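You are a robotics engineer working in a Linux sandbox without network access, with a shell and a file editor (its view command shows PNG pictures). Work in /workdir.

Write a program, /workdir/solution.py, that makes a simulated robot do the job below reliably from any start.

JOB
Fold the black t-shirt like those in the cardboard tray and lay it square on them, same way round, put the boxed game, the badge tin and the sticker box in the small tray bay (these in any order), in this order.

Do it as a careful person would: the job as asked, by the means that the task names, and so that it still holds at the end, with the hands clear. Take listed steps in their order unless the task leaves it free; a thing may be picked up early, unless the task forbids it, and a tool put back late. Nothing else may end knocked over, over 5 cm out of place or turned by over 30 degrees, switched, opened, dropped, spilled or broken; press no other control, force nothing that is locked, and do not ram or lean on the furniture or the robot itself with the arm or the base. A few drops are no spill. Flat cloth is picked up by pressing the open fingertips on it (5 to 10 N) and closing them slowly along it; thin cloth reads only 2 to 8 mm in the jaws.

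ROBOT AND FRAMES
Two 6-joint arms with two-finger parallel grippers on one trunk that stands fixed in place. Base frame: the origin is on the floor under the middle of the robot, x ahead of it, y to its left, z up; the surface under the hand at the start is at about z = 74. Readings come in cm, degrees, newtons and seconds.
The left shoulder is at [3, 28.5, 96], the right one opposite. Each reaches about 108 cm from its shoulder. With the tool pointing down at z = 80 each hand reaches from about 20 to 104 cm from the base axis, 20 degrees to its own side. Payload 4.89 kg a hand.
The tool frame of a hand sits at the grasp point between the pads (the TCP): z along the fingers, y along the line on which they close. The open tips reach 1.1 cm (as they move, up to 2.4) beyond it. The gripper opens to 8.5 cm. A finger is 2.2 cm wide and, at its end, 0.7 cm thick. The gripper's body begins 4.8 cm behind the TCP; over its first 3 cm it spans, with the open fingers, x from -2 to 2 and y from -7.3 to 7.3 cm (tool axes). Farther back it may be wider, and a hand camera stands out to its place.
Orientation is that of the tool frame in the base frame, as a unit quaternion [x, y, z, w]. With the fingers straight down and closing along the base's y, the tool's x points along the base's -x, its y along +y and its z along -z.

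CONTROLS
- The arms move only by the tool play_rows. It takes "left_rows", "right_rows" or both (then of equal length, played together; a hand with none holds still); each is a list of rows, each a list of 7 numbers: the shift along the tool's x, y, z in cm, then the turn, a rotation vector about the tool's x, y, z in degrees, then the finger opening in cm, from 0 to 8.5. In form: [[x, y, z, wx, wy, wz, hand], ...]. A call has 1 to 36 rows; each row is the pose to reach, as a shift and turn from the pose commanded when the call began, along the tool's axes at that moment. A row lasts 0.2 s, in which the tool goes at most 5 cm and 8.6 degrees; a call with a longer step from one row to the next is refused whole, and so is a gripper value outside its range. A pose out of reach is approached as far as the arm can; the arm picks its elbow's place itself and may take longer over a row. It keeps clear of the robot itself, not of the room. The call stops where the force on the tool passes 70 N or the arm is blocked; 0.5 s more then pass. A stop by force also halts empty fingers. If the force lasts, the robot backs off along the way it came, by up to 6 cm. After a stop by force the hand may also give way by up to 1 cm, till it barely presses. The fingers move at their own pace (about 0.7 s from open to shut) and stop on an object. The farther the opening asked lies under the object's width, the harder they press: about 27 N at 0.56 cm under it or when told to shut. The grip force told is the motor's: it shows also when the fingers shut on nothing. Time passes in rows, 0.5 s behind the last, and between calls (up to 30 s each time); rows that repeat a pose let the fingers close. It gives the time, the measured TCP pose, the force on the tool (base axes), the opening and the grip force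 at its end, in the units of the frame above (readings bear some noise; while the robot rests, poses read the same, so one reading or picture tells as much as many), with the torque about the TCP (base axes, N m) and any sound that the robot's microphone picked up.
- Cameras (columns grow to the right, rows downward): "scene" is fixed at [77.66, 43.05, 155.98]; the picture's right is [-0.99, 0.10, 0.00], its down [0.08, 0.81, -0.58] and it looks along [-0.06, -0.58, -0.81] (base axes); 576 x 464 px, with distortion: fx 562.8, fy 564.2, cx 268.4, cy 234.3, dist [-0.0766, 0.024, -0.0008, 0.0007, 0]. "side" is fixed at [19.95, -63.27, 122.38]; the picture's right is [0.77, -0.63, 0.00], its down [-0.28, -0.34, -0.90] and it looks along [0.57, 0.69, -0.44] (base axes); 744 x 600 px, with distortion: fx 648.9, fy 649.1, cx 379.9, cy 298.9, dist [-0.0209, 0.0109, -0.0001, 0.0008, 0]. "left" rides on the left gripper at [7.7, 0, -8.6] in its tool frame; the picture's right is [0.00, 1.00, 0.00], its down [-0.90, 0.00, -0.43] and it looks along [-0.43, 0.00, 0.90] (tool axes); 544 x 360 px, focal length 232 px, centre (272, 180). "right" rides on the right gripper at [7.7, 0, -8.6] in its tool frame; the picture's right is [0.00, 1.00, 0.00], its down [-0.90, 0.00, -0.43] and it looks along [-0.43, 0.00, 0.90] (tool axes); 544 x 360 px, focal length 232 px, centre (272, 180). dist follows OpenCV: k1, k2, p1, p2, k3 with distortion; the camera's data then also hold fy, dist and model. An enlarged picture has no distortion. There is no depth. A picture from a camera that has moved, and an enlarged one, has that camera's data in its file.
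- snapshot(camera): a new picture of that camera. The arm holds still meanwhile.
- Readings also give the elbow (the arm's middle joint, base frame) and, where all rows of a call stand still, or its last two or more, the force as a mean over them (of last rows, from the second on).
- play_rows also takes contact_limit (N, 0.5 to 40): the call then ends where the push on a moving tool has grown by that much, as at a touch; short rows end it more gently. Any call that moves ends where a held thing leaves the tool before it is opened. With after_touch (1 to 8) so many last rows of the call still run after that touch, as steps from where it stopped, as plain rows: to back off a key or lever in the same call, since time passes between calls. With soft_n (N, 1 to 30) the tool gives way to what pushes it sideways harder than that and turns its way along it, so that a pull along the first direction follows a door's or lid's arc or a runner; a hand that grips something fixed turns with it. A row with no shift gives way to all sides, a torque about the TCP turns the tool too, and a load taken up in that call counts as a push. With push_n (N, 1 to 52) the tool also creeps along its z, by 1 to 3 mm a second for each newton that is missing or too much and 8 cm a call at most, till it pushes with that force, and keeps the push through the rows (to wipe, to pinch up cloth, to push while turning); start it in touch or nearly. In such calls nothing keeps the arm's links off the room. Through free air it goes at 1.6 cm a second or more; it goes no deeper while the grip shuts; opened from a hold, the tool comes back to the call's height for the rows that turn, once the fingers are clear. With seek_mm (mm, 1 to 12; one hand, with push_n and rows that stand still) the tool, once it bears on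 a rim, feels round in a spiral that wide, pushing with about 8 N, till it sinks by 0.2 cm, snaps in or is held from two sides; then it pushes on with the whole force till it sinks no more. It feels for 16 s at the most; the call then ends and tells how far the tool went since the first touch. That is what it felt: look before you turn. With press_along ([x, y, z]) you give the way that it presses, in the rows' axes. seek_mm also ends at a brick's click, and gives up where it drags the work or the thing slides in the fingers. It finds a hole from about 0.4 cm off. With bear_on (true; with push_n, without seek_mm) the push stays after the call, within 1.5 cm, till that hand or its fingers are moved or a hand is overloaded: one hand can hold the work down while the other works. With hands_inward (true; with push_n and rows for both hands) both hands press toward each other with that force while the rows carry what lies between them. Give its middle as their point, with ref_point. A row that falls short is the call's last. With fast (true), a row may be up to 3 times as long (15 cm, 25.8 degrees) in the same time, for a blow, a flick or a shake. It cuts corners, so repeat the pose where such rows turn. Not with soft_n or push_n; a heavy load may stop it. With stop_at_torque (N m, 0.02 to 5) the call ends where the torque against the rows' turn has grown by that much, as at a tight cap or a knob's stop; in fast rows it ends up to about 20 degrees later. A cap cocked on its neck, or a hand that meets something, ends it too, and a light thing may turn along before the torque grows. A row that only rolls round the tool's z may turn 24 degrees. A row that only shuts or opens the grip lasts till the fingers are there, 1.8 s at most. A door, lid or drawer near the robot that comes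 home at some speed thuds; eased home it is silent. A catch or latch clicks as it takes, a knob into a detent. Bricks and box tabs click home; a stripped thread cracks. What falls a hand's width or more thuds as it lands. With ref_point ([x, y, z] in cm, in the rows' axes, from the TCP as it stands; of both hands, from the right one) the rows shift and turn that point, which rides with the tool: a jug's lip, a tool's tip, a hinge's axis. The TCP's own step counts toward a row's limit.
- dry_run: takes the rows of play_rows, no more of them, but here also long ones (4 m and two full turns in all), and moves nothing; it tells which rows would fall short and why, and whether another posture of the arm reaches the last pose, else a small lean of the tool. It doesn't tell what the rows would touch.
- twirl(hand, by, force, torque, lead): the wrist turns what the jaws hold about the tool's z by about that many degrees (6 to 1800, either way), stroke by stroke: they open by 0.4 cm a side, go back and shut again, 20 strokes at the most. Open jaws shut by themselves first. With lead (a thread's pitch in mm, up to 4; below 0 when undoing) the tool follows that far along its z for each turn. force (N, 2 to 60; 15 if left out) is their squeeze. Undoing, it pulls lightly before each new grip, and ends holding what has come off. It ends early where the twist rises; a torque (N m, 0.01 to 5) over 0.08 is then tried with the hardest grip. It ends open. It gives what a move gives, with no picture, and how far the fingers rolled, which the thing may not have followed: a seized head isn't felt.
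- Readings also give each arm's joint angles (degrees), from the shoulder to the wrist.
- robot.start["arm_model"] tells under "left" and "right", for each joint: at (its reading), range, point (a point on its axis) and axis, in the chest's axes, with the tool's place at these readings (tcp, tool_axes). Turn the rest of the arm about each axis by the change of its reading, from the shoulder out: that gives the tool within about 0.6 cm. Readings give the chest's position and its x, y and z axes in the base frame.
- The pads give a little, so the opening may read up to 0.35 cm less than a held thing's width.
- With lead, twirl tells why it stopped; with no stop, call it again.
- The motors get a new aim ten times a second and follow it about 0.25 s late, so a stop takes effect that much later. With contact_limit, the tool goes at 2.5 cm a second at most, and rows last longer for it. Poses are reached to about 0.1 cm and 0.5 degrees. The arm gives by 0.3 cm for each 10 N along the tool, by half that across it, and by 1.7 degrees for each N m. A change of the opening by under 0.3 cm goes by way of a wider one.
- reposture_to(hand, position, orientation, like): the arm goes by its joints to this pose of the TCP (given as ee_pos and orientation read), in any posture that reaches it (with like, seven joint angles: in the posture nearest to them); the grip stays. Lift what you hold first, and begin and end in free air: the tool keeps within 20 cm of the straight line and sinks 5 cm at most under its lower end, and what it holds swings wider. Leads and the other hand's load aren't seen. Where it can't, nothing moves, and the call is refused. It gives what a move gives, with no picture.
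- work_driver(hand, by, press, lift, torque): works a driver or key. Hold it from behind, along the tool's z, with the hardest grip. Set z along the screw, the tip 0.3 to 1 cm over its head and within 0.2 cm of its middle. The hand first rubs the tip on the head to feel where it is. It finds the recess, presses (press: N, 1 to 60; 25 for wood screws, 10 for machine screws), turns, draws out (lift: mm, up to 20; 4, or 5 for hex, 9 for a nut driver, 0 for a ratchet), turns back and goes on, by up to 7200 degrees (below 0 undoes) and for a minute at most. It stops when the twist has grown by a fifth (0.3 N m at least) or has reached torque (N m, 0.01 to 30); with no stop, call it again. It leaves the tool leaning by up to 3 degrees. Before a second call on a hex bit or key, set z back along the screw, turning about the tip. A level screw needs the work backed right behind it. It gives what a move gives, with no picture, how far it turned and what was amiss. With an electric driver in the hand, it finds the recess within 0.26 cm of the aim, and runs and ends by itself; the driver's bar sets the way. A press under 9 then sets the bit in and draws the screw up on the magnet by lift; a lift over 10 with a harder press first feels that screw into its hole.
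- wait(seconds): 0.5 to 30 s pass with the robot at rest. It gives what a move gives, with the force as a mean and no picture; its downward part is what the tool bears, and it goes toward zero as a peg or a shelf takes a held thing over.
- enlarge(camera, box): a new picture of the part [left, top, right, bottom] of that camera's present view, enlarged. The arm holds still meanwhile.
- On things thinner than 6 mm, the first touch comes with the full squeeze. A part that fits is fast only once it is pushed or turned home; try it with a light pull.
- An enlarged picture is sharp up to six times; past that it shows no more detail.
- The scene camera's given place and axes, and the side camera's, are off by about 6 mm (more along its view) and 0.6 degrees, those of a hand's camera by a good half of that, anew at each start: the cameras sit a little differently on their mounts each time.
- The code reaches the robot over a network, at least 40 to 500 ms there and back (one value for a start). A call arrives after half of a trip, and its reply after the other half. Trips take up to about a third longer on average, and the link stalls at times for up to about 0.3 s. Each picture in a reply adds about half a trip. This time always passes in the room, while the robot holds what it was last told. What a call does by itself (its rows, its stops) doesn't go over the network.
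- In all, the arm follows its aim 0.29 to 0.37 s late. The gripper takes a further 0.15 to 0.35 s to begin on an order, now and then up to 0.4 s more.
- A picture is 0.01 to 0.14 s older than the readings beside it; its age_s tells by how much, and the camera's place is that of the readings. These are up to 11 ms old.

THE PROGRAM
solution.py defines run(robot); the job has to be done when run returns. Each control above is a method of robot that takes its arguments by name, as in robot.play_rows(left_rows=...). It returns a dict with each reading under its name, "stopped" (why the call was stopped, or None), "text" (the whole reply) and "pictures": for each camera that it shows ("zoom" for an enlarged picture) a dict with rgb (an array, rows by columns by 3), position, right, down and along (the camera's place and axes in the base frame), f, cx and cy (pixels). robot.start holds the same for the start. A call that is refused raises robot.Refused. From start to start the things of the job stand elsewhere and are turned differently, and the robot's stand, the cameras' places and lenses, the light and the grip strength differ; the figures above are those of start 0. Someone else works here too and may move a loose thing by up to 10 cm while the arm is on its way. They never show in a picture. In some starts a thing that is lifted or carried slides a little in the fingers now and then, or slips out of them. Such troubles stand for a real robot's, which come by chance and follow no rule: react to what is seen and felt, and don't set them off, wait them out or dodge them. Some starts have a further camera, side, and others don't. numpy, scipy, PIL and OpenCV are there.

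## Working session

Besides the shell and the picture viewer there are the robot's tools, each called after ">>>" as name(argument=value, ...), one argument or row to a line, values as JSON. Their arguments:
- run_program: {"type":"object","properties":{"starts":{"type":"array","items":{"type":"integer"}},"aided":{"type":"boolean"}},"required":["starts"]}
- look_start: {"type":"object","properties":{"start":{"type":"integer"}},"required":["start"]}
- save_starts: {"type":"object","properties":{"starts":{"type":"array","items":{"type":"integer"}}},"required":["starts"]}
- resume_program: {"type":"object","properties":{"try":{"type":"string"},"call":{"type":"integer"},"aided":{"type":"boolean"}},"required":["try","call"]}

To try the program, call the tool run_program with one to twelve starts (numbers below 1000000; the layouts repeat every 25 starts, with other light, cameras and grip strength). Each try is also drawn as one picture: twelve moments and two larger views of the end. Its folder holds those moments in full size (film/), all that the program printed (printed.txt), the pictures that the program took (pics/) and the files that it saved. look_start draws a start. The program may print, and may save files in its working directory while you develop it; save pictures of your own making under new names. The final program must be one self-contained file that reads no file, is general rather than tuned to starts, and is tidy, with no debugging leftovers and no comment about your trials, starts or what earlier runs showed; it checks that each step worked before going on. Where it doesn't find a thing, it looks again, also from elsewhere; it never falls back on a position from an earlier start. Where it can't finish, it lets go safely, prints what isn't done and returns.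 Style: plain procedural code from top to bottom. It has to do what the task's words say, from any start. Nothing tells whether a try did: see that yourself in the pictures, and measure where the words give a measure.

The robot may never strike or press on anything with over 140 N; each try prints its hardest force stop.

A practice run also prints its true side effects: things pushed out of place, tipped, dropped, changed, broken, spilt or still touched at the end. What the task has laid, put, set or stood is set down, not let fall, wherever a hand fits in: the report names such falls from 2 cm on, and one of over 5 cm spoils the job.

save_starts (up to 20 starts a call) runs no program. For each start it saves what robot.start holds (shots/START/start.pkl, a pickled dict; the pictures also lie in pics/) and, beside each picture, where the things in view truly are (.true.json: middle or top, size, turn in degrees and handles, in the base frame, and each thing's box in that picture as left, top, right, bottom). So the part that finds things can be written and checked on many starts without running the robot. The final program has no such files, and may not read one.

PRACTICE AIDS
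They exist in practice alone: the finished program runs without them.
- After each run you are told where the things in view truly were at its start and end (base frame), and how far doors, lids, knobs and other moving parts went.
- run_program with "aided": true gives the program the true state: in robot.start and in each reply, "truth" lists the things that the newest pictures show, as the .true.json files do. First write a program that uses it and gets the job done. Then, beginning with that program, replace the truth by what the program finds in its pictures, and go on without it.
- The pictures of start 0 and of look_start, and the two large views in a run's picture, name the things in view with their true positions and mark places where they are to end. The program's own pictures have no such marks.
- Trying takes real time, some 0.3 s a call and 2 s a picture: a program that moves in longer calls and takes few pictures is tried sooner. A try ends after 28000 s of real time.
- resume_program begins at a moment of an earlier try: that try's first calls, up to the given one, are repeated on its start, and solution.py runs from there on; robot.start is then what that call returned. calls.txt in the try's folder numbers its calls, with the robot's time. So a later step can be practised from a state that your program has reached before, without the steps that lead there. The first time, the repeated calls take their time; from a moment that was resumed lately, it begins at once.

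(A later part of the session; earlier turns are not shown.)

```bash
cd /workdir && cat dev/see.py
```

```text
# ---------------------------------------------------------------- cameras and maps

CELL = 0.25
MAP_FROM = np.array([10.0, -100.0])
MAP_SHAPE = (400, 640)
GRID = np.moveaxis(np.indices(MAP_SHAPE), 0, -1) * CELL + MAP_FROM
CAMERA_ON_TOOL = np.array([7.7, 0.0, -8.6])
CLEAR_OF_FINGERS = [111, 0, 433, 213]


def camera_pose(target, height, slant):
    """The waypoint from which a hand's camera, this high and slanted forwards, has the target clear of the fingers."""
    turn = tool(0, slant - 10.6)
    eye = at((target[0] - height * np.tan(np.radians(slant)), target[1]), height)
    return eye - turn.apply(CAMERA_ON_TOOL), turn, 8.5


def view(robot, hand):
    picture = note(robot.enlarge(camera=hand, box=CLEAR_OF_FINGERS))["pictures"]["zoom"]
    dbg_dump(dict(picture, white=state["white"][hand]))  #DBG
    return dict(picture, white=state["white"][hand])


def wide_view(robot, hand):
    picture = note(robot.snapshot(camera=hand))["pictures"][hand]
    dbg_dump(dict(picture, white=state["white"][hand]))  #DBG
    return dict(picture, white=state["white"][hand])


def tints(picture):
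    """Blue against red, green against both, and the brightness of red, as logarithms and free of colour cast."""
    smooth = cv2.GaussianBlur(picture["rgb"].astype(np.float32), (0, 0), 0.9)
    red, green, blue = np.moveaxis(np.log(smooth + 4.0), -1, 0)
    return (np.dstack([blue - red, green - (red + blue) / 2, red]) - picture.get("white", 0)).astype(np.float32)


def white_of(picture):
    """The tints of the pale grey things in a picture."""
    values = tints(picture)
    grey = values[(np.abs(values[..., 0]) < 0.25) & (np.abs(values[..., 1]) < 0.12)]
    return np.median(grey[grey[:, 2] > np.percentile(grey[:, 2], 90) - 0.5], axis=0)


def project(picture, points):
    rel = np.asarray(points, float) - picture["position"]
    depth = np.maximum(rel @ picture["along"], 1e-3)
    return np.stack([picture["cx"] + picture["f"] * (rel @ picture["right"]) / depth,
                     picture["cy"] + picture["f"] * (rel @ picture["down"]) / depth], -1) - 0.5


def place_seen(picture, pixel, height):
    """Where the line of sight through a pixel meets the level this high over the table."""
    ray = picture["along"] * picture["f"] + picture["right"] * (pixel[0] + 0.5 - picture["cx"]) \
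        + picture["down"] * (pixel[1] + 0.5 - picture["cy"])
    return (picture["position"] + ray * (TABLE + height - picture["position"][2]) / min(ray[2], -1.0))[:2]


def plan_view(picture, height):
    """The three tints as maps of the level this high over the table; NaN where the picture does not reach."""
    pixels = project(picture, np.dstack([GRID, np.full(MAP_SHAPE, TABLE + height)])).astype(np.float32)
    maps = cv2.remap(tints(picture), np.clip(pixels, -9, 9999), None, cv2.INTER_LINEAR, borderValue=(np.nan,) * 3)
    return np.moveaxis(maps, -1, 0)


def sample(values, places):
    cells = (np.asarray(places, float) - MAP_FROM) / CELL
    return ndimage.map_coordinates(values, np.moveaxis(cells, -1, 0), order=1, mode="nearest")


def disc(radius):
    size = 2 * int(round(radius / CELL)) + 1
    return cv2.getStructuringElement(cv2.MORPH_ELLIPSE, (size, size))


def grown(mask, radius):
    return cv2.dilate(mask.astype(np.uint8), disc(radius)) > 0


def shrunk(mask, radius):
    return cv2.erode(mask.astype(np.uint8), disc(radius)) > 0


def area_of(mask):
    return float(mask.sum()) * CELL ** 2


def largest_patch(mask):
    """The largest connected part of a mask, with its holes filled."""
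    count, labels, stats, _ = cv2.connectedComponentsWithStats(mask.astype(np.uint8), connectivity=4)
    return ndimage.binary_fill_holes(labels == 1 + np.argmax(stats[1:, 4])) if count > 1 else mask


def rectangle(pose, length, width):
    return (np.abs(seen_from(GRID, pose)) < (length / 2, width / 2)).all(axis=2)


def between(low, high):
    return ((GRID > low) & (GRID < high)).all(axis=2)


def outline(mask):
    contours, _ = cv2.findContours(mask.astype(np.uint8), cv2.RETR_EXTERNAL, cv2.CHAIN_APPROX_NONE)
    return max(contours, key=len)[:, 0, ::-1] * CELL + MAP_FROM


def depth_map(mask):
    """How far each cell lies inside the mask, in cm; negative outside."""
    inside = cv2.distanceTransform(mask.astype(np.uint8), cv2.DIST_L2, 5)
    outside = cv2.distanceTransform((~mask).astype(np.uint8), cv2.DIST_L2, 5)
    return np.where(mask, inside - 0.5, 0.5 - outside) * CELL


def traced(*corners):
    """Points along a line through the corners, and their mirror images."""
    half = np.vstack([np.linspace(a, b, int(np.linalg.norm(np.subtract(b, a))) + 2)
                      for a, b in zip(corners, corners[1:])])
    return np.vstack([half, half * (1, -1)])


def fit_edge(depth, points, pose):
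    """Moves a pose till the points lie on the edge of a mask; gives the pose and the mean miss in cm."""
    result = optimize.least_squares(lambda change: sample(depth, placed(points, pose + change - 1)), np.ones(3),
                                    loss="cauchy", f_scale=0.5, diff_step=0.05, x_scale=[1, 1, 3], max_nfev=20)
    return pose + result.x - 1, float(np.mean(np.minimum(np.abs(result.fun), 3.0)))


def edge_at(mask, pose, along, side):
    """How far the mask reaches to one side (+1 left, -1 right) of a pose's axis, at that place along it."""
    offsets = np.arange(0, 50, 0.1)
    line = placed(np.c_[np.full(len(offsets), along), side * offsets], pose)
    inside = sample(mask.astype(np.float32), line) > 0.5
    return float(offsets[inside].max()) if inside.any() else 0.0


def box_of(mask, pose):
    """The pose, length and width of a mask that is about square, from a rough pose of its middle."""
    steps = np.arange(-6.0, 6.1)
    for _ in range(2):
        left, right = (np.polyfit(steps, [edge_at(mask, pose, k, side) for k in steps], 1) for side in (1, -1))
        back, front = (np.percentile([edge_at(mask, pose + (0, 0, 90), k, side) for k in steps], 85)
                       for side in (1, -1))
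        pose = np.append(placed(((front - back) / 2, (left[1] - right[1]) / 2), pose),
                         pose[2] + np.degrees(np.arctan((left[0] - right[0]) / 2)))
    return pose, front + back, left[1] + right[1]


# ---------------------------------------------------------------- seeing the mat and the tray

TRAY_LENGTH, TRAY_WIDTH, TRAY_HEIGHT = 42.0, 25.6, 2.8
BAY_MIDDLE, BAY_LENGTH, BAY_WIDTH, BAY_FLOOR = 15.0, 11.0, 24.6, 0.4
STACK_LENGTH, STACK_WIDTH, STACK_HEIGHT = 22.9, 18.9, 4.6
TRAY_EDGE = traced((-21, 0), (-21, 12.8), (21, 12.8), (21, 0))


def mat_in(picture, height=0.4):
    """The cells that show the blue mat, and the tint maps measured against the mat's own tints."""
    maps = plan_view(picture, height)
    bluish = (maps[0] > 0.3) & (maps[0] < 0.85) & (np.abs(maps[1] - 0.05) < 0.2)
    mat = bluish & largest_patch(grown(shrunk(bluish, 0.5), 0.5))
    if area_of(mat) < 200:
        return None, None
    maps = maps - np.median(maps[:, mat], axis=1)[:, None, None]
    return grown(shrunk((np.abs(maps[0]) < 0.23) & (np.abs(maps[1]) < 0.15), 0.5), 0.5), maps


def cardboard_in(picture, height):
    blue, green, light = plan_view(picture, height)
    return (blue < -0.3) & (np.abs(green) < 0.18) & (light > -1.0)


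def find_tray(picture):
    """The middle of the tray, headed towards its small bay."""
    card = cardboard_in(picture, TRAY_HEIGHT)
    covered = "tray" in state and rectangle(state["tray"], TRAY_LENGTH, TRAY_WIDTH) \
        & (plan_view(picture, TRAY_HEIGHT)[2] < -0.6)
    tray = grown(shrunk(largest_patch(shrunk(grown(card | covered, 0.5), 0.5)), 1.0), 1.0)
    if area_of(tray) < 0.8 * TRAY_LENGTH * TRAY_WIDTH:
        return None
    middle, (first, second), angle = cv2.minAreaRect(outline(tray).astype(np.float32))
    pose, miss = fit_edge(depth_map(tray), TRAY_EDGE, np.array([*middle, angle + 90 * (second > first)]))
    if seen_from(GRID[tray & card], pose)[:, 0].mean() < 0:
        pose[2] += 180
    log('tray', pose, miss, dbg_true('stall tray'))  #DBG
    return np.append(pose[:2], wrap(pose[2])) if miss < 0.6 else None


def print_in(picture, height):
    """The cells that show the blue or the orange of a shirt's print."""
    blue, green, light = plan_view(picture, height)
    return ((blue - 2 * green > 0.42) & (green < -0.04)) | ((blue < -0.5) & (light > -0.6))


def stack_in(picture, tray, height):
    """The cells of the tray's large bay that are covered by shirts."""
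    covered = rectangle(tray, TRAY_LENGTH - 1, TRAY_WIDTH - 0.5) & ~cardboard_in(picture, height) \
        & ~np.isnan(plan_view(picture, height)[0])
    return grown(shrunk(largest_patch(grown(shrunk(covered, 0.5), 0.5)), 0.75), 0.75)


def find_stack(picture, tray):
    """The middle of the folded shirts, headed from their print towards their collars."""
    stack = stack_in(picture, tray, STACK_HEIGHT - 0.7)
    if not 300 < area_of(stack) < 560:
        return None
    pose = box_of(stack, np.append(GRID[stack].mean(axis=0), tray[2]))[0]
    printed = shrunk(stack, 1.5) & print_in(picture, STACK_HEIGHT)
    if printed.any() and seen_from(GRID[printed], pose)[:, 0].mean() > 0:
        pose[2] = wrap(pose[2] + 180)
    log('stack', pose, area_of(stack), area_of(printed), dbg_true('folded black t-shirt'))  #DBG
    return pose


def lies_square(picture, tray, stack):
    """Whether the top shirt keeps to the outline of the others and has its print up and the same way round."""
    pile = stack_in(picture, tray, STACK_HEIGHT + 0.4)
    printed = shrunk(pile, 1.0) & print_in(picture, STACK_HEIGHT + 1.5)
    beyond = pile & ~rectangle(stack, STACK_LENGTH + 3, STACK_WIDTH + 3)
    log('end', stack, *box_of(pile, stack), area_of(beyond), area_of(printed), seen_from(GRID[printed], stack).mean(axis=0))  #DBG
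    return area_of(beyond) < 45 and area_of(printed) > 25 and seen_from(GRID[printed], stack)[:, 0].mean() < 0


# ---------------------------------------------------------------- seeing the shirt

SHIRT_LENGTH, SHIRT_HALF = 43.3, 15.5
NECK_EDGE = traced((-1.45, 0), (-1.2, 2.9), (-0.35, 5.3), (-1.35, 6.9), (-3.0, 10.5))
SHOULDER_EDGE = traced((-1.3, 0), (-1.1, 3), (0, 5.2), (-1.7, 6.8), (-4.5, 14))


def shirt_in(picture, height=0.4):
    """The cells on and beside the mat that show the loose shirt."""
    mat, maps = mat_in(picture, height)
    if mat is None:
        return None
    low, high = state["mat"]
    dark = (maps[0] < -0.23) & (maps[0] > -0.75) & (maps[1] < 0.1) & (maps[2] < 0.3)
    cloth = (dark | print_in(picture, height) & shrunk(grown(dark, 2), 2.25)) & between(low - 1, high + (0, 8)) \
        & ~rectangle(state["tray"], TRAY_LENGTH + 1, TRAY_WIDTH + 1)
    shirt = largest_patch(grown(shrunk(cloth, 0.5), 0.5))
    return shirt if area_of(shirt & between(low + 2, high - 2)) > 60 else None


def has_moved(picture, shirt):
    """Whether the picture shows bare mat where the shirt was."""
    mat = mat_in(picture)[0]
    log('bare', mat is not None and area_of(shrunk(mat, 1.0) & shrunk(shirt, 1.0)))  #DBG
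    return mat is not None and area_of(shrunk(mat, 1.0) & shrunk(shirt, 1.0)) > 15


def find_hem(shirt, facing):
    """The middle of the hem, headed towards the neck, if the hem lies open on the side that faces that way."""
    edge = outline(shirt)
    a, b = (edge[np.argmax(edge @ towards(facing + turn))] for turn in (-45, 45))
    half = np.linalg.norm(b - a) / 2 + 0.3
    if area_of(shirt) < 750 or not 12 < half < 17:
        return None
    hem, miss = fit_edge(depth_map(shirt), traced((0, 0), (0, half), (16, SHIRT_HALF)),
                         np.append((a + b) / 2, heading(b - a) + 90))
    log('hem', hem, half, miss, area_of(shirt))  #DBG
    return hem if miss < 0.9 else None


def find_neck(shirt):
    """The middle of the collar, headed away from the shirt, if it shows in the outline."""
    depth, edge = depth_map(shirt), outline(shirt)[::4]
    guesses = [np.append((a + b) / 2, heading(b - a) + 90)
               for a in edge for b in edge[np.abs(np.linalg.norm(edge - a, axis=1) - 10.4) < 0.6]]
    guesses.sort(key=lambda pose: np.abs(sample(depth, placed(NECK_EDGE, pose))).mean())
    neck, miss = min((fit_edge(depth, NECK_EDGE, pose) for pose in guesses[:4]), key=lambda fit: fit[1],
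                     default=(None, 9.0))
    log('neck', neck, miss)  #DBG
    return neck if miss < 0.18 else None


def lies_face_up(picture, shirt, hem):
    """Whether the lettering of the front shows: it begins 19 cm from the hem, well before the orange digits."""
    printed = print_in(picture, 0.4) & shrunk(shirt, 0.75)
    if area_of(printed) < 6:
        return False
    orange = printed & (plan_view(picture, 0.4)[0] < 0)
    begins = np.percentile(seen_from(GRID[printed], hem)[:, 0], 3)
    lead = np.percentile(seen_from(GRID[orange], hem)[:, 0], 3) - begins if area_of(orange) > 1 else 3.5
    log('lettering', area_of(printed), begins, lead)  #DBG
    return begins - 1.5 * lead < 16.8


# ---------------------------------------------------------------- seeing the small things

SIZES = {"boxed game": (5.6, 2.4, 7.4), "sticker box": (5.2, 3.6, 3.0), "badge tin": (4.9, 4.9, 2.7)}
TIN_ON_EDGE = (4.9, 2.7, 4.9)
COLOURED = {"boxed game": (1.0, 0.5, 0.15), "sticker box": (1.0, 0.5), "badge tin": (0.26,)}
COMPASS = np.array([towards(angle) for angle in range(0, 360, 15)])


def colour_of(name, picture):
    """The pixels that have the thing's colour; next to them, a tint weakened by shade or glare will do."""
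    blue, green, light = np.moveaxis(tints(picture), -1, 0)
    if name == "boxed game":
        return ndimage.binary_dilation(green > 0.4, iterations=20, mask=(green > 0.28) | (green > 0.2) & (light < -0.6))
    if name == "sticker box":
        faint = (blue > 0.3) & ((green < -0.02) & (light < -0.8) | (green < -0.08) & (light > -0.3))
        return ndimage.binary_dilation((blue - 2 * green > 0.76) & (blue > 0.6), iterations=14, mask=faint)
    return ndimage.binary_dilation((blue < -0.25) & (green < 0.4 * blue - 0.03), iterations=20,
                                   mask=(blue < -0.12) & (green < np.maximum(0.36 * blue - 0.02, -0.19)))


def footprint(name, pose, size):
    plan = COMPASS if name == "badge tin" else np.array([(1, 1), (1, -1), (-1, -1), (-1, 1)])
    return placed(plan * size[:2] / 2, pose)


def coloured_part(name, pose, size, share):
    """Points round the upper share of a thing, or round the lid of a tin that stands on its edge."""
    if size == TIN_ON_EDGE:
        return [at(placed((x, y), pose), size[2] / 2 + z) for x, z in COMPASS * size[2] / 2 for y in (-0.35, 0.35)]
    return [at(corner, size[2] * level) for corner in footprint(name, pose, size) for level in (1, 1 - share)]


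def fit_thing(name, size, coloured, picture, pixels):
    """The pose at which the coloured upper share of a thing has the outline of the pixels, and the miss in cm."""
    start = place_seen(picture, (pixels.min(axis=0) + pixels.max(axis=0)) / 2, size[2] * (1 - coloured / 2))
    scale = (at(start, size[2] / 2) - picture["position"]) @ picture["along"] / picture["f"]
    extent = (pixels @ COMPASS.T).max(axis=0)

    def misses(pose):
        gaps = ((project(picture, coloured_part(name, pose, size, coloured)) @ COMPASS.T).max(axis=0) - extent) * scale
        return gaps - 0.5 * gaps.mean()

    guesses = sorted((np.append(start, yaw) for yaw in range(10, 190, 15)), key=lambda pose: misses(pose).std())
    fits = [optimize.least_squares(misses, pose, x_scale=[1, 1, 15], max_nfev=12) for pose in guesses[:3]]
    best = min(fits, key=lambda fit: fit.cost)
    return best.x, float(np.sqrt(np.mean(best.fun ** 2)))


def find_thing(name, picture, near, within):
    """If the picture shows the thing near that place: its pose, its size as it stands or lies, and the fit's miss."""
    a, b, c = SIZES[name]
    sizes = [(a, b, c), TIN_ON_EDGE] if name == "badge tin" else [(a, b, c), (a, c, b), (c, b, a)]
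    mask = cv2.morphologyEx(colour_of(name, picture).astype(np.uint8), cv2.MORPH_CLOSE, np.ones((5, 5), np.uint8))
    mask = cv2.morphologyEx(mask, cv2.MORPH_OPEN, np.ones((3, 3), np.uint8))
    fits = []
    for contour in cv2.findContours(mask, cv2.RETR_EXTERNAL, cv2.CHAIN_APPROX_SIMPLE)[0]:
        hull = cv2.convexHull(contour)[:, 0]
        place = place_seen(picture, hull.mean(axis=0), c / 2)
        scale = (at(place, c / 2) - picture["position"]) @ picture["along"] / picture["f"]
        if np.linalg.norm(place - near) < within and 4 < cv2.contourArea(hull) * scale ** 2 < 90:
            for size, coloured in itertools.product(sizes, COLOURED[name]):
                pose, miss = fit_thing(name, size, coloured, picture, hull)
                if seen_from(pose[:2], state["tray"])[0] > 3:
                    fits.append((pose, size, miss + 0.12 * (size != sizes[0])))
    log(name, *[(round(m, 2), np.round(p, 1).tolist(), s[2]) for p, s, m in sorted(fits, key=lambda f: f[2])[:4]], dbg_true(name))  #DBG
    state['fits'] = fits  #DBG
    return min((fit for fit in fits if fit[2] < 0.55), key=lambda fit: fit[2], default=None)
```

```bash
cd /workdir && sed -n 1,400p dev/act.py
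```

```text
# ---------------------------------------------------------------- looking round

def on_mat(along, across):
    """The place so far beyond the mat's near edge and to the left of its middle line."""
    low, high = state["mat"]
    return np.array([low[0] + along, (low[1] + high[1]) / 2 + across])


def parked(hand):
    return tip_pose(at(on_mat(22, 66 if hand == "left" else -2), 36), tool(0), 8.5)


def look_with(robot, hand, target, height, slant):
    """A picture of the target by one hand's camera, with the other hand out of the way."""
    go_to(robot, {other: camera_pose(target, height, slant) if other == hand else parked(other) for other in HANDS})
    return view(robot, hand)


def find_mat(robot):
    """Notes the mat's near right and far left corners."""
    pictures = [dict(robot.start["pictures"]["right"], white=state["white"]["right"])]
    for shift in (5, -15, 25):
        go_to(robot, {"right": camera_pose(state["base"]["right"][:2] + (42, shift), 72, 7)})
        pictures.append(view(robot, "right"))
        mats = [mat_in(picture)[0] for picture in pictures]
        if mats[-1] is not None:
            cells = GRID[largest_patch(np.any([mat for mat in mats if mat is not None], axis=0))]
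            state["mat"] = np.percentile(cells, [0.4, 99.6], axis=0)
            log('mat', state["mat"])  #DBG
            if np.ptp(state["mat"], axis=0).min() > 50:
                return
    raise Trouble("the mat was not found")


def look_at_tray(robot):
    """Notes the pose of the tray."""
    target = state["tray"][:2] if "tray" in state else on_mat(24, 41)
    for shift in ((-2, 0), (-2, 12), (-9, -8), (5, 5)):
        picture = look_with(robot, "left", target + shift, 62, 6)
        tray = find_tray(picture)
        if tray is not None:
            state["tray"] = tray
            return
    raise Trouble("the tray was not found")


def look_at_stack(robot):
    """The pose of the folded shirts in the tray."""
    for hand, along in (("right", -6), ("left", -6), ("left", -2)):
        look_at_tray(robot)
        target = placed((along, 0), state["tray"])
        if hand == "right":
            target[1] = min(target[1], state["base"]["right"][1] + 54)
        stack = find_stack(look_with(robot, hand, target, 43, 6), state["tray"])
        if stack is not None:
            return stack
    raise Trouble("the folded shirts were not found")


def look_at_shirt(robot):
    """A picture of the mat, and the mask of the loose shirt in it."""
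    for across in (0, 12, -12):
        picture = look_with(robot, "right", on_mat(23, across), 72, 8)
        shirt = shirt_in(picture)
        dbg_shirt()  #DBG
        if shirt is not None:
            return picture, shirt
    raise Trouble("the t-shirt was not found")


def look_again(robot, shirt):
    """A new look at a shirt that should lie as it did."""
    seen = look_at_shirt(robot)[1]
    if np.linalg.norm(GRID[seen].mean(axis=0) - GRID[shirt].mean(axis=0)) > 2.5:
        raise Trouble("it has shifted")
    return seen


# ---------------------------------------------------------------- handling cloth

def survey_mat(picture, shirt):
    """Maps the distance to anything that stands on the mat, and the room for the shirt, which ends at the rims too."""
    low, high = state["mat"]
    free = shrunk(grown(mat_in(picture)[0] | grown(shirt, 1.5), 1.0), 1.0)
    tall = grown(shrunk(plan_view(picture, 0.4)[1] > 0.4, 0.25), 4.5)
    inside = between(low + 1, high - 1) & ~rectangle(state["tray"], TRAY_LENGTH + 2, TRAY_WIDTH + 2)
    state["gap"] = -depth_map(tall | grown(shrunk(inside & ~free, 0.75), 0.75) | (GRID[..., 0] > high[0] + 1))
    state["room"] = np.minimum(state["gap"], depth_map(inside) + 4)


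def has_room(middle, across, opening):
    """Whether jaws that close along that line have their fingers clear of the tray, their knuckles of taller things."""
    sides = np.outer((1, -1), across)
    off_tray = np.abs(seen_from(middle + sides * opening / 2, state["tray"])) - (TRAY_LENGTH / 2, TRAY_WIDTH / 2)
    return off_tray.max(axis=1).min() > 2.6 and sample(state["gap"], middle + 6.5 * sides).min() > 1.5


def inset(middle, inward, opening):
    """How much farther in the jaws have to be set to have room."""
    log('inset', next((extra for extra in np.arange(0, 4, 0.25) if has_room(middle + extra * inward, inward, opening)), 4.0))  #DBG
    return next((extra for extra in np.arange(0, 4, 0.25) if has_room(middle + extra * inward, inward, opening)), 4.0)


def pinching_tool(hand, spot, yaw, wanted=0):
    """The tool at this yaw, with the lean nearest to the wanted one that lets the arm work at the spot."""
    def cost(lean):
        low, high = (arm_at(hand, *tip_pose(at(spot, height), gripping_tool(yaw, lean), 4)[:2])[0] for height in (0, 6))
        return abs(lean - wanted) + 100 * (max(0, 18.5 - low) + max(0, high - 79.5))

    return gripping_tool(yaw, min(range(-33, 34, 3), key=cost))


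def splay(half):
    """The lean that keeps the wrists clear of each other when each hand is this far from their middle."""
    return 3 if half > 6.6 else 6


def pinch(robot, shirt, grips, opening, hover=9.0, level=0.0):
    """Pinches up cloth that lies at most this level over the table; tells whether each hand got hold.

    A grip is (spot, orientation, sweep): the hand goes by the sweep to the spot as it shuts.
    """
    def over(height):
        return {hand: tip_pose(at(spot - sweep, height), turn, opening) for hand, (spot, turn, sweep) in grips.items()}

    go_to(robot, over(level + hover))
    if any(has_moved(wide_view(robot, hand), shirt) for hand in grips):
        return False
    move(robot, {hand: [goal] for hand, goal in over(1.0).items()}, 0.5, contact_limit=10)
    if not all(arrived(hand, goal, level + 1.2) for hand, goal in over(1.0).items()):
        log('TROUBLE not down')  #DBG
        move(robot, {hand: [goal] for hand, goal in over(level + hover).items()})
        return False
    closing = [(0.8, 0.02), (0.6, 0.22), (0.4, 0.43), (0, 0.65), (0, 0.98), (0, 1.0)]
    move(robot, {hand: [here(hand)] * 4 + [here(hand, (*(np.multiply(sweep, swept) + 0.015 * row), 0), opening * part)
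                                           for row, (part, swept) in enumerate(closing, 1)]
                 for hand, (_, _, sweep) in grips.items()}, push_n=6)
    weak = [hand for hand in grips if state["now"][hand + "_finger_force"] < 14]
    if weak:
        move(robot, {hand: [here(hand, (0.03, 0, 0), max(0.32, width_of(hand) - 0.1)),
                            here(hand, (0.06, 0, 0), max(0.32, width_of(hand) - 0.1)),
                            here(hand, (0.03, 0, 0.1), 0), here(hand, (0, 0, 0.2), 0)] for hand in weak})
    if all(holds(hand) for hand in grips):
        return True
    let_go(robot, {hand: (0, 0) for hand in grips}, opening)
    return False


def put_cloth_down(robot):
    """Lowers cloth that is still held on to the mat, and lets go of it."""
    holding = [hand for hand in HANDS if holds(hand)]
    go_to(robot, {hand: parked(hand) for hand in HANDS if hand not in holding})
    if not holding:
        return
    middle = np.mean([tips_of(hand) for hand in holding], axis=0)
    if middle[2] > TABLE + 5:
        stops = [at(on_mat(14, 6), middle[2] - TABLE), at(on_mat(32, 6), 4)]
        move(robot, {hand: [here(hand, stop - middle) for stop in stops] for hand in holding}, 3.0)
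    let_go(robot, {hand: (0, 0) for hand in holding}, 4.0)


# ---------------------------------------------------------------- laying the shirt flat

def crowding(first, second, wanted):
    """The square of what a line lacks of the room wanted round it."""
    return max(0.0, wanted - sample(state["room"], np.linspace(first, second, 25)).min()) ** 2


def corner_pairs(shirt, neck):
    """Pairs of corners to lift the shirt by, the left one first: its sleeves, then any two that lie far apart."""
    edge = outline(shirt)
    hull = cv2.convexHull(edge.astype(np.float32))[:, 0].astype(float)
    candidates = sorted(itertools.combinations(hull, 2), key=lambda pair: -np.linalg.norm(pair[1] - pair[0]))
    if neck is not None:
        upper = edge[seen_from(edge, neck)[:, 0] > -20]
        across = seen_from(upper, neck)[:, 1]
        candidates.insert(0, upper[[across.argmin(), across.argmax()]])
    pairs = []
    for pair in candidates:
        pair = np.array(sorted(pair, key=lambda corner: -corner @ towards(105)))
        if np.linalg.norm(pair[0] - pair[1]) > 19 and all(np.linalg.norm(pair - other) > 9 for other in pairs):
            pairs.append(pair)
    return pairs


def grips_on(robot, pairs):
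    """Grips just inside the first pair of corners that both hands can reach together, or None."""
    for left, right in pairs:
        angle, inward = wrap(heading(left - right) - 105) + 105, 1.5 * unit(right - left)
        grips = {}
        for hand, spot, best in (("left", left + inward, angle - 180), ("right", right - inward, angle)):
            yaws = np.clip(best + np.arange(-80, 81, 20), *((-120, -50) if hand == "left" else (20, 140)))
            yaws = [yaw for yaw in yaws if has_room(spot, towards(yaw + 90), 4.0)]
            if yaws:
                yaw = min(yaws, key=lambda yaw: lean_of(pinching_tool(hand, spot, yaw)) + 0.2 * abs(yaw - best))
                grips[hand] = (spot, pinching_tool(hand, spot, yaw, 12 * (hand == "left" and angle > 150)), (0, 0))
        routes = {hand: [tip_pose(at(spot, height), turn, 4.0) for height in (18, 1)]
                  for hand, (spot, turn, _) in grips.items()}
        if len(grips) == 2 and within_reach(robot, routes):
            return grips
    return None


def bring_to_middle(robot, shirt, level=0.0):
    """Lifts the shirt with one hand and lays it down loosely in the middle of the mat; tells whether it got hold."""
    depth = depth_map(shirt)
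    inner = GRID[depth >= min(4.5, depth.max())]
    spot = inner[np.linalg.norm(inner - on_mat(24, 0), axis=1).argmin()]
    go_to(robot, {"left": parked("left")})
    if not pinch(robot, shirt, {"right": (spot, pinching_tool("right", spot, 0), (0, 0))}, 5.0, level=level):
        return False
    if move(robot, {"right": [here("right", (0, 0, 0.8))]}) \
            or move(robot, {"right": [here("right", (0, 0, 4))]}, 0.5, contact_limit=4):
        let_go(robot, {"right": (0, 0)}, 5.0)
        return False
    carry(robot, {"right": [tip_pose(at(spot, 46), reaching_tool("right", at(spot, 46), 0), 0)] * 3})
    put_cloth_down(robot)
    return True


def spread_out(robot, shirt, grips):
    """Lifts the shirt by two corners, draws them apart and lays it down sideways; tells whether it got hold."""
    line = min((np.array([on_mat(0, 0)[0] * 0.4 + 42.6 - back, on_mat(0, 19 - aside)[1]])
                for back in range(3) for aside in range(7)),
               key=lambda p: crowding(p - (12, 1), p + (17, -1), 7) - 0.3 * p.sum() + max(0, -27 - p[1]) ** 2)
    span = grips["left"][0] - grips["right"][0]
    swing = (np.linalg.norm(span) * towards(max(100, heading(span) % 360)) - span) / 2
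    log('spread', grips["left"][0], grips["right"][0], line, heading(span), lean_of(grips["left"][1]), lean_of(grips["right"][1]))  #DBG
    if not pinch(robot, shirt, grips, 4.0, hover=14):
        return False

    def hold(along, across, height, *angles):
        return tip_pose(at(line + (along, across), height), tool(*angles), 0)

    carry(robot, {"left": [here("left", (*swing, 15)), hold(-14, 0, 40, -35, 35, -80)],
                  "right": [here("right", (*-swing, 15)), hold(14, 0, 40, 150, 25, 0)]}, 4.6)
    move(robot, {"left": [here("left", (-8, 0, 0))], "right": [hold(23, 0, 40, 150, 42, 0)]}, 0.5, contact_limit=2.5)
    if not all(holds(hand) for hand in HANDS):
        raise Trouble("it slipped out of the fingers")
    half = min(np.linalg.norm(tips_of("left") - tips_of("right")) / 2 - 0.5, 22)
    lean = np.interp(half, [15, 20], [18, 35])
    carry(robot, {"left": [hold(-half, 0, 29, -35, 35, -80), hold(-half, -20, 11, -35, 55, -90),
                           hold(2 - half, -31, 1.5, -10, 55, -90)],
                  "right": [hold(half, 0, 29, 150, lean + 7, 0), hold(half, -20, 11, 140, lean + 3, 0),
                            hold(half - 2, -31, 1.5, 135, lean, -20)]})
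    let_go(robot, {hand: (0, 0) for hand in HANDS}, 2.5)
    return True


def place_for_shirt():
    """The collar's place, headed towards the hem, that keeps the flat shirt clear of things and within reach."""
    def cost(pose):
        stretch = np.linalg.norm(placed((41, 7), pose) - state["base"]["left"][:2])
        return (sum(crowding(*placed(line, pose), wanted) for *line, wanted in lines)
                + 0.1 * max(0, stretch - 90) ** 2 + 0.02 * max(0, 26 - pose[0]) ** 3
                + 0.02 * np.sum((pose - np.append(on_mat(2, 1), 0)) ** 2))

    lines = [((SHIRT_LENGTH, -SHIRT_HALF), (SHIRT_LENGTH, SHIRT_HALF), 7), ((8, -19), (8, 21), 6),
             ((SHIRT_LENGTH + 6, -8), (SHIRT_LENGTH + 6, 8), 4), ((17, -19), (17, 20), 6)]
    return min((np.append(on_mat(along, across), angle)
                for along in range(-2, 7) for across in range(-8, 7) for angle in (-3, 0, 3, 6, 9)), key=cost)


def hem_spots(shirt, hem, face_up, depth):
    """Where each hand takes the hem: clear of the side seam, beside which a finger would wedge between the layers."""
    body = np.append(placed((8, 0), hem), hem[2] + 90)
    spots = []
    for side in (1, -1) if face_up else (-1, 1):
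        across = side * (edge_at(shirt, hem, 2.0, side) - 2.4)
        spot = placed((8 - edge_at(shirt, body, across, 1) + depth, across), hem)
        spots.append(spot + inset(spot, towards(hem[2]), 4.0) * towards(hem[2]))
    return dict(zip(HANDS, spots))


def lay_by_hem(robot, shirt, spots, face_up):
    """Lifts the shirt by its hem and draws it out flat, the collar towards the robot; tells whether it got hold."""
    axis = place_for_shirt()
    span = spots["left"] - spots["right"]
    swing = wrap(90 + axis[2] - heading(span))
    yaw = axis[2] + (90 if swing > 30 else -90)
    log('lay', spots["left"], spots["right"], np.linalg.norm(span), axis, swing)  #DBG
    grips = {hand: (spots[hand], pinching_tool(hand, spots[hand], yaw - swing), (0, 0)) for hand in HANDS}
    if not pinch(robot, shirt, grips, 4.0, hover=10):
        return False
    half = np.linalg.norm(span) / 2 + 0.25
    midway = np.array([42.0, axis[1] + 6 + 0.3 * axis[2], axis[2]])
    first = np.append((midway[:2] + spots["left"] + spots["right"]) / 3 + (0, 2), axis[2] - swing / 2)
    leans = {"left": [(10, -70), (25, -110), (15, -70)], "right": [(15, 200), (42, 205), (20, 200)]}

    def hold(hand, pose, along, height, stage=None):
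        point = at(placed((along, SIDES[hand] * half), pose), height)
        if stage is not None:
            return tip_pose(point, tool(yaw, *leans[hand][stage]), 0)
        least = 9 if hand == "left" and not along else 0
        return tip_pose(point, reaching_tool(hand, point + (0, 0, 2), yaw + pose[2] - axis[2], least), 0)

    carry(robot, {hand: [hold(hand, first, 0, 16), hold(hand, midway, 0, 32, 0)] + [hold(hand, axis, 0, 48, 1)] * 4
                  for hand in HANDS}, 4.6)
    if half < SHIRT_HALF - 2.9:
        half = SHIRT_HALF - 2.2
        move(robot, {hand: [hold(hand, axis, 0, 48, 1)] for hand in HANDS}, 0.3, contact_limit=1.8)
        half = np.linalg.norm(tips_of("left") - tips_of("right")) / 2
    carry(robot, {hand: [hold(hand, axis, 0, 40, 1), hold(hand, axis, 20, 21, 2), hold(hand, axis, 38, 5),
                         hold(hand, axis, 42.8, 0.9)] for hand in HANDS})
    let_go(robot, {hand: (2.0 if face_up else 1.0) * towards(axis[2]) for hand in HANDS}, 3.0)
    return True


def flat_shape(shirt, hem, slack):
    """For a shirt that lies flat: the middle of its collar, headed towards the hem, and its length."""
    neck, miss = fit_edge(depth_map(shirt), SHOULDER_EDGE, np.append(placed((SHIRT_LENGTH, 0), hem), hem[2]))
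    axis, length = np.append(neck[:2], heading(hem[:2] - neck[:2])), np.linalg.norm(hem[:2] - neck[:2])
    narrowest = min(edge_at(shirt, axis, along, side) for along in range(8, 40, 3) for side in (1, -1))
    log('flat', axis, length, miss, narrowest, area_of(shirt), wrap(neck[2] - hem[2]))  #DBG
    flat = miss < 0.5 + 0.25 * slack and abs(length - SHIRT_LENGTH) < 1.8 + slack and -8 < axis[2] < 17 \
        and narrowest > 13.5 - slack and abs(wrap(neck[2] - hem[2])) < 7 + 3 * slack
    return (axis, length) if flat else None


def lay_flat(robot):
    """Works on the shirt till it lies flat on its front, the collar towards the robot; gives mask, axis and length.

    Spreading should leave the hem open on the left, and laying by the hem should leave it ahead.
    """
    hem_side, lays, misses = None, 0, 0
    for _ in range(14):
        picture, shirt = look_at_shirt(robot)
        survey_mat(picture, shirt)
        hem = None if hem_side is None else find_hem(shirt, hem_side)
        face_up = hem is not None and lies_face_up(picture, shirt, hem)
        laid = hem is not None and hem_side == AHEAD and not face_up
        shape = laid and flat_shape(shirt, hem, min(2, lays - 1))
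        if shape:
            return shirt, *shape
        if misses < 3 and (hem is not None and hem_side == LEFT or laid and lays % 2):
            done = lay_by_hem(robot, shirt, hem_spots(shirt, hem, face_up, 0.3 + 0.7 * misses), face_up)
            hem_side, lays = (AHEAD, lays + 1) if done else (hem_side, lays)
        else:
            neck = find_neck(shirt)
            if neck is None and hem_side == AHEAD:
                neck = np.array([GRID[shirt][:, 0].min(), GRID[shirt][:, 1].mean(), 180])
            pairs = corner_pairs(shirt, neck)
            if neck is None and hem_side == LEFT:
                pairs = [pair for pair in pairs if abs(wrap(heading(pair[0] - pair[1]), 180)) > 25]
            grips = grips_on(robot, pairs[misses // 2:][:8])
            done = spread_out(robot, shirt, grips) if grips else bring_to_middle(robot, shirt)
            if done:
                hem_side = LEFT if grips else None
        misses = 0 if done else misses + 1
    raise Trouble("it would not lie flat")


# ---------------------------------------------------------------- folding

FOLD_LINE, FOLDED_LENGTH = 8.6, 23.3


def fold_over(robot, shirt, axis, side, along, end=None):
    """Turns the shirt's edge at this place over the fold line on its side, or to the given end; gives the new mask."""
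    inward = -side * left_of(towards(axis[2]))
    turn = tilted(2, heading(inward)) * gripping_tool(axis[2], np.interp(axis[0] + along, [30, 42], [-22, 0]))
    for depth, opening, sweep in ((1.9, 3.5, 1.6), (2.0, 4.5, 0), (3.0, 5.0, 0)):
        begin = np.array([along, min(edge_at(shirt, axis, along + shift, side) for shift in (-0.8, 0.8)) - depth])
        begin[1] -= inset(placed(begin * (1, side), axis) - sweep * inward, inward, opening)
        log('fold', side, begin, end)  #DBG
        if pinch(robot, shirt, {"right": (placed(begin * (1, side), axis), turn, sweep * inward)}, opening):
            break
        shirt = look_again(robot, shirt)
    else:
        raise Trouble("its side could not be picked up")
    way = np.array(end or (along - 1.2, 2 * FOLD_LINE - begin[1])) - begin
    rise = 0.35 * np.linalg.norm(way)
    arc = ((0.15, 0.7 * rise + 0.5), (0.5, rise + 0.8), (0.85, 0.7 * rise + 1), (1, 1.2))
    carry(robot, {"right": [tip_pose(at(placed((begin + part * way) * (1, side), axis), height), turn, 0)
                            for part, height in arc]}, 2.5)
    let_go(robot, {"right": 1.5 * inward}, 2.5)
    return look_at_shirt(robot)[1]


def fold_sides(robot, shirt, axis, length):
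    """Folds both sides on to the back: by the sleeve, then wherever cloth still stands out."""
    places = np.arange(4.0, length - 1.5)
    corner = (length - 2.5, 2 * FOLD_LINE - SHIRT_HALF + 3.2)
    for side in (-1, 1):
        shirt = fold_over(robot, shirt, axis, side, 11.5)
        for goes_left in (3, 2, 1, 0):
            edges = np.array([edge_at(shirt, axis, place, side) for place in places])
            log('edges', edges[::4])  #DBG
            if edges.max() < FOLD_LINE + 2.3 or not goes_left:
                break
            along = places[edges.argmax()]
            corner_out = along > 30 and edges.max() > edges[edges.argmax() - 12] + 2.3
            shirt = fold_over(robot, shirt, axis, side, along, corner if corner_out else None)
        if edges.max() > FOLD_LINE + 4.2 or edges[:-3].min() < FOLD_LINE - 3.5:
            raise Trouble("a side would not stay folded")
    return shirt
```

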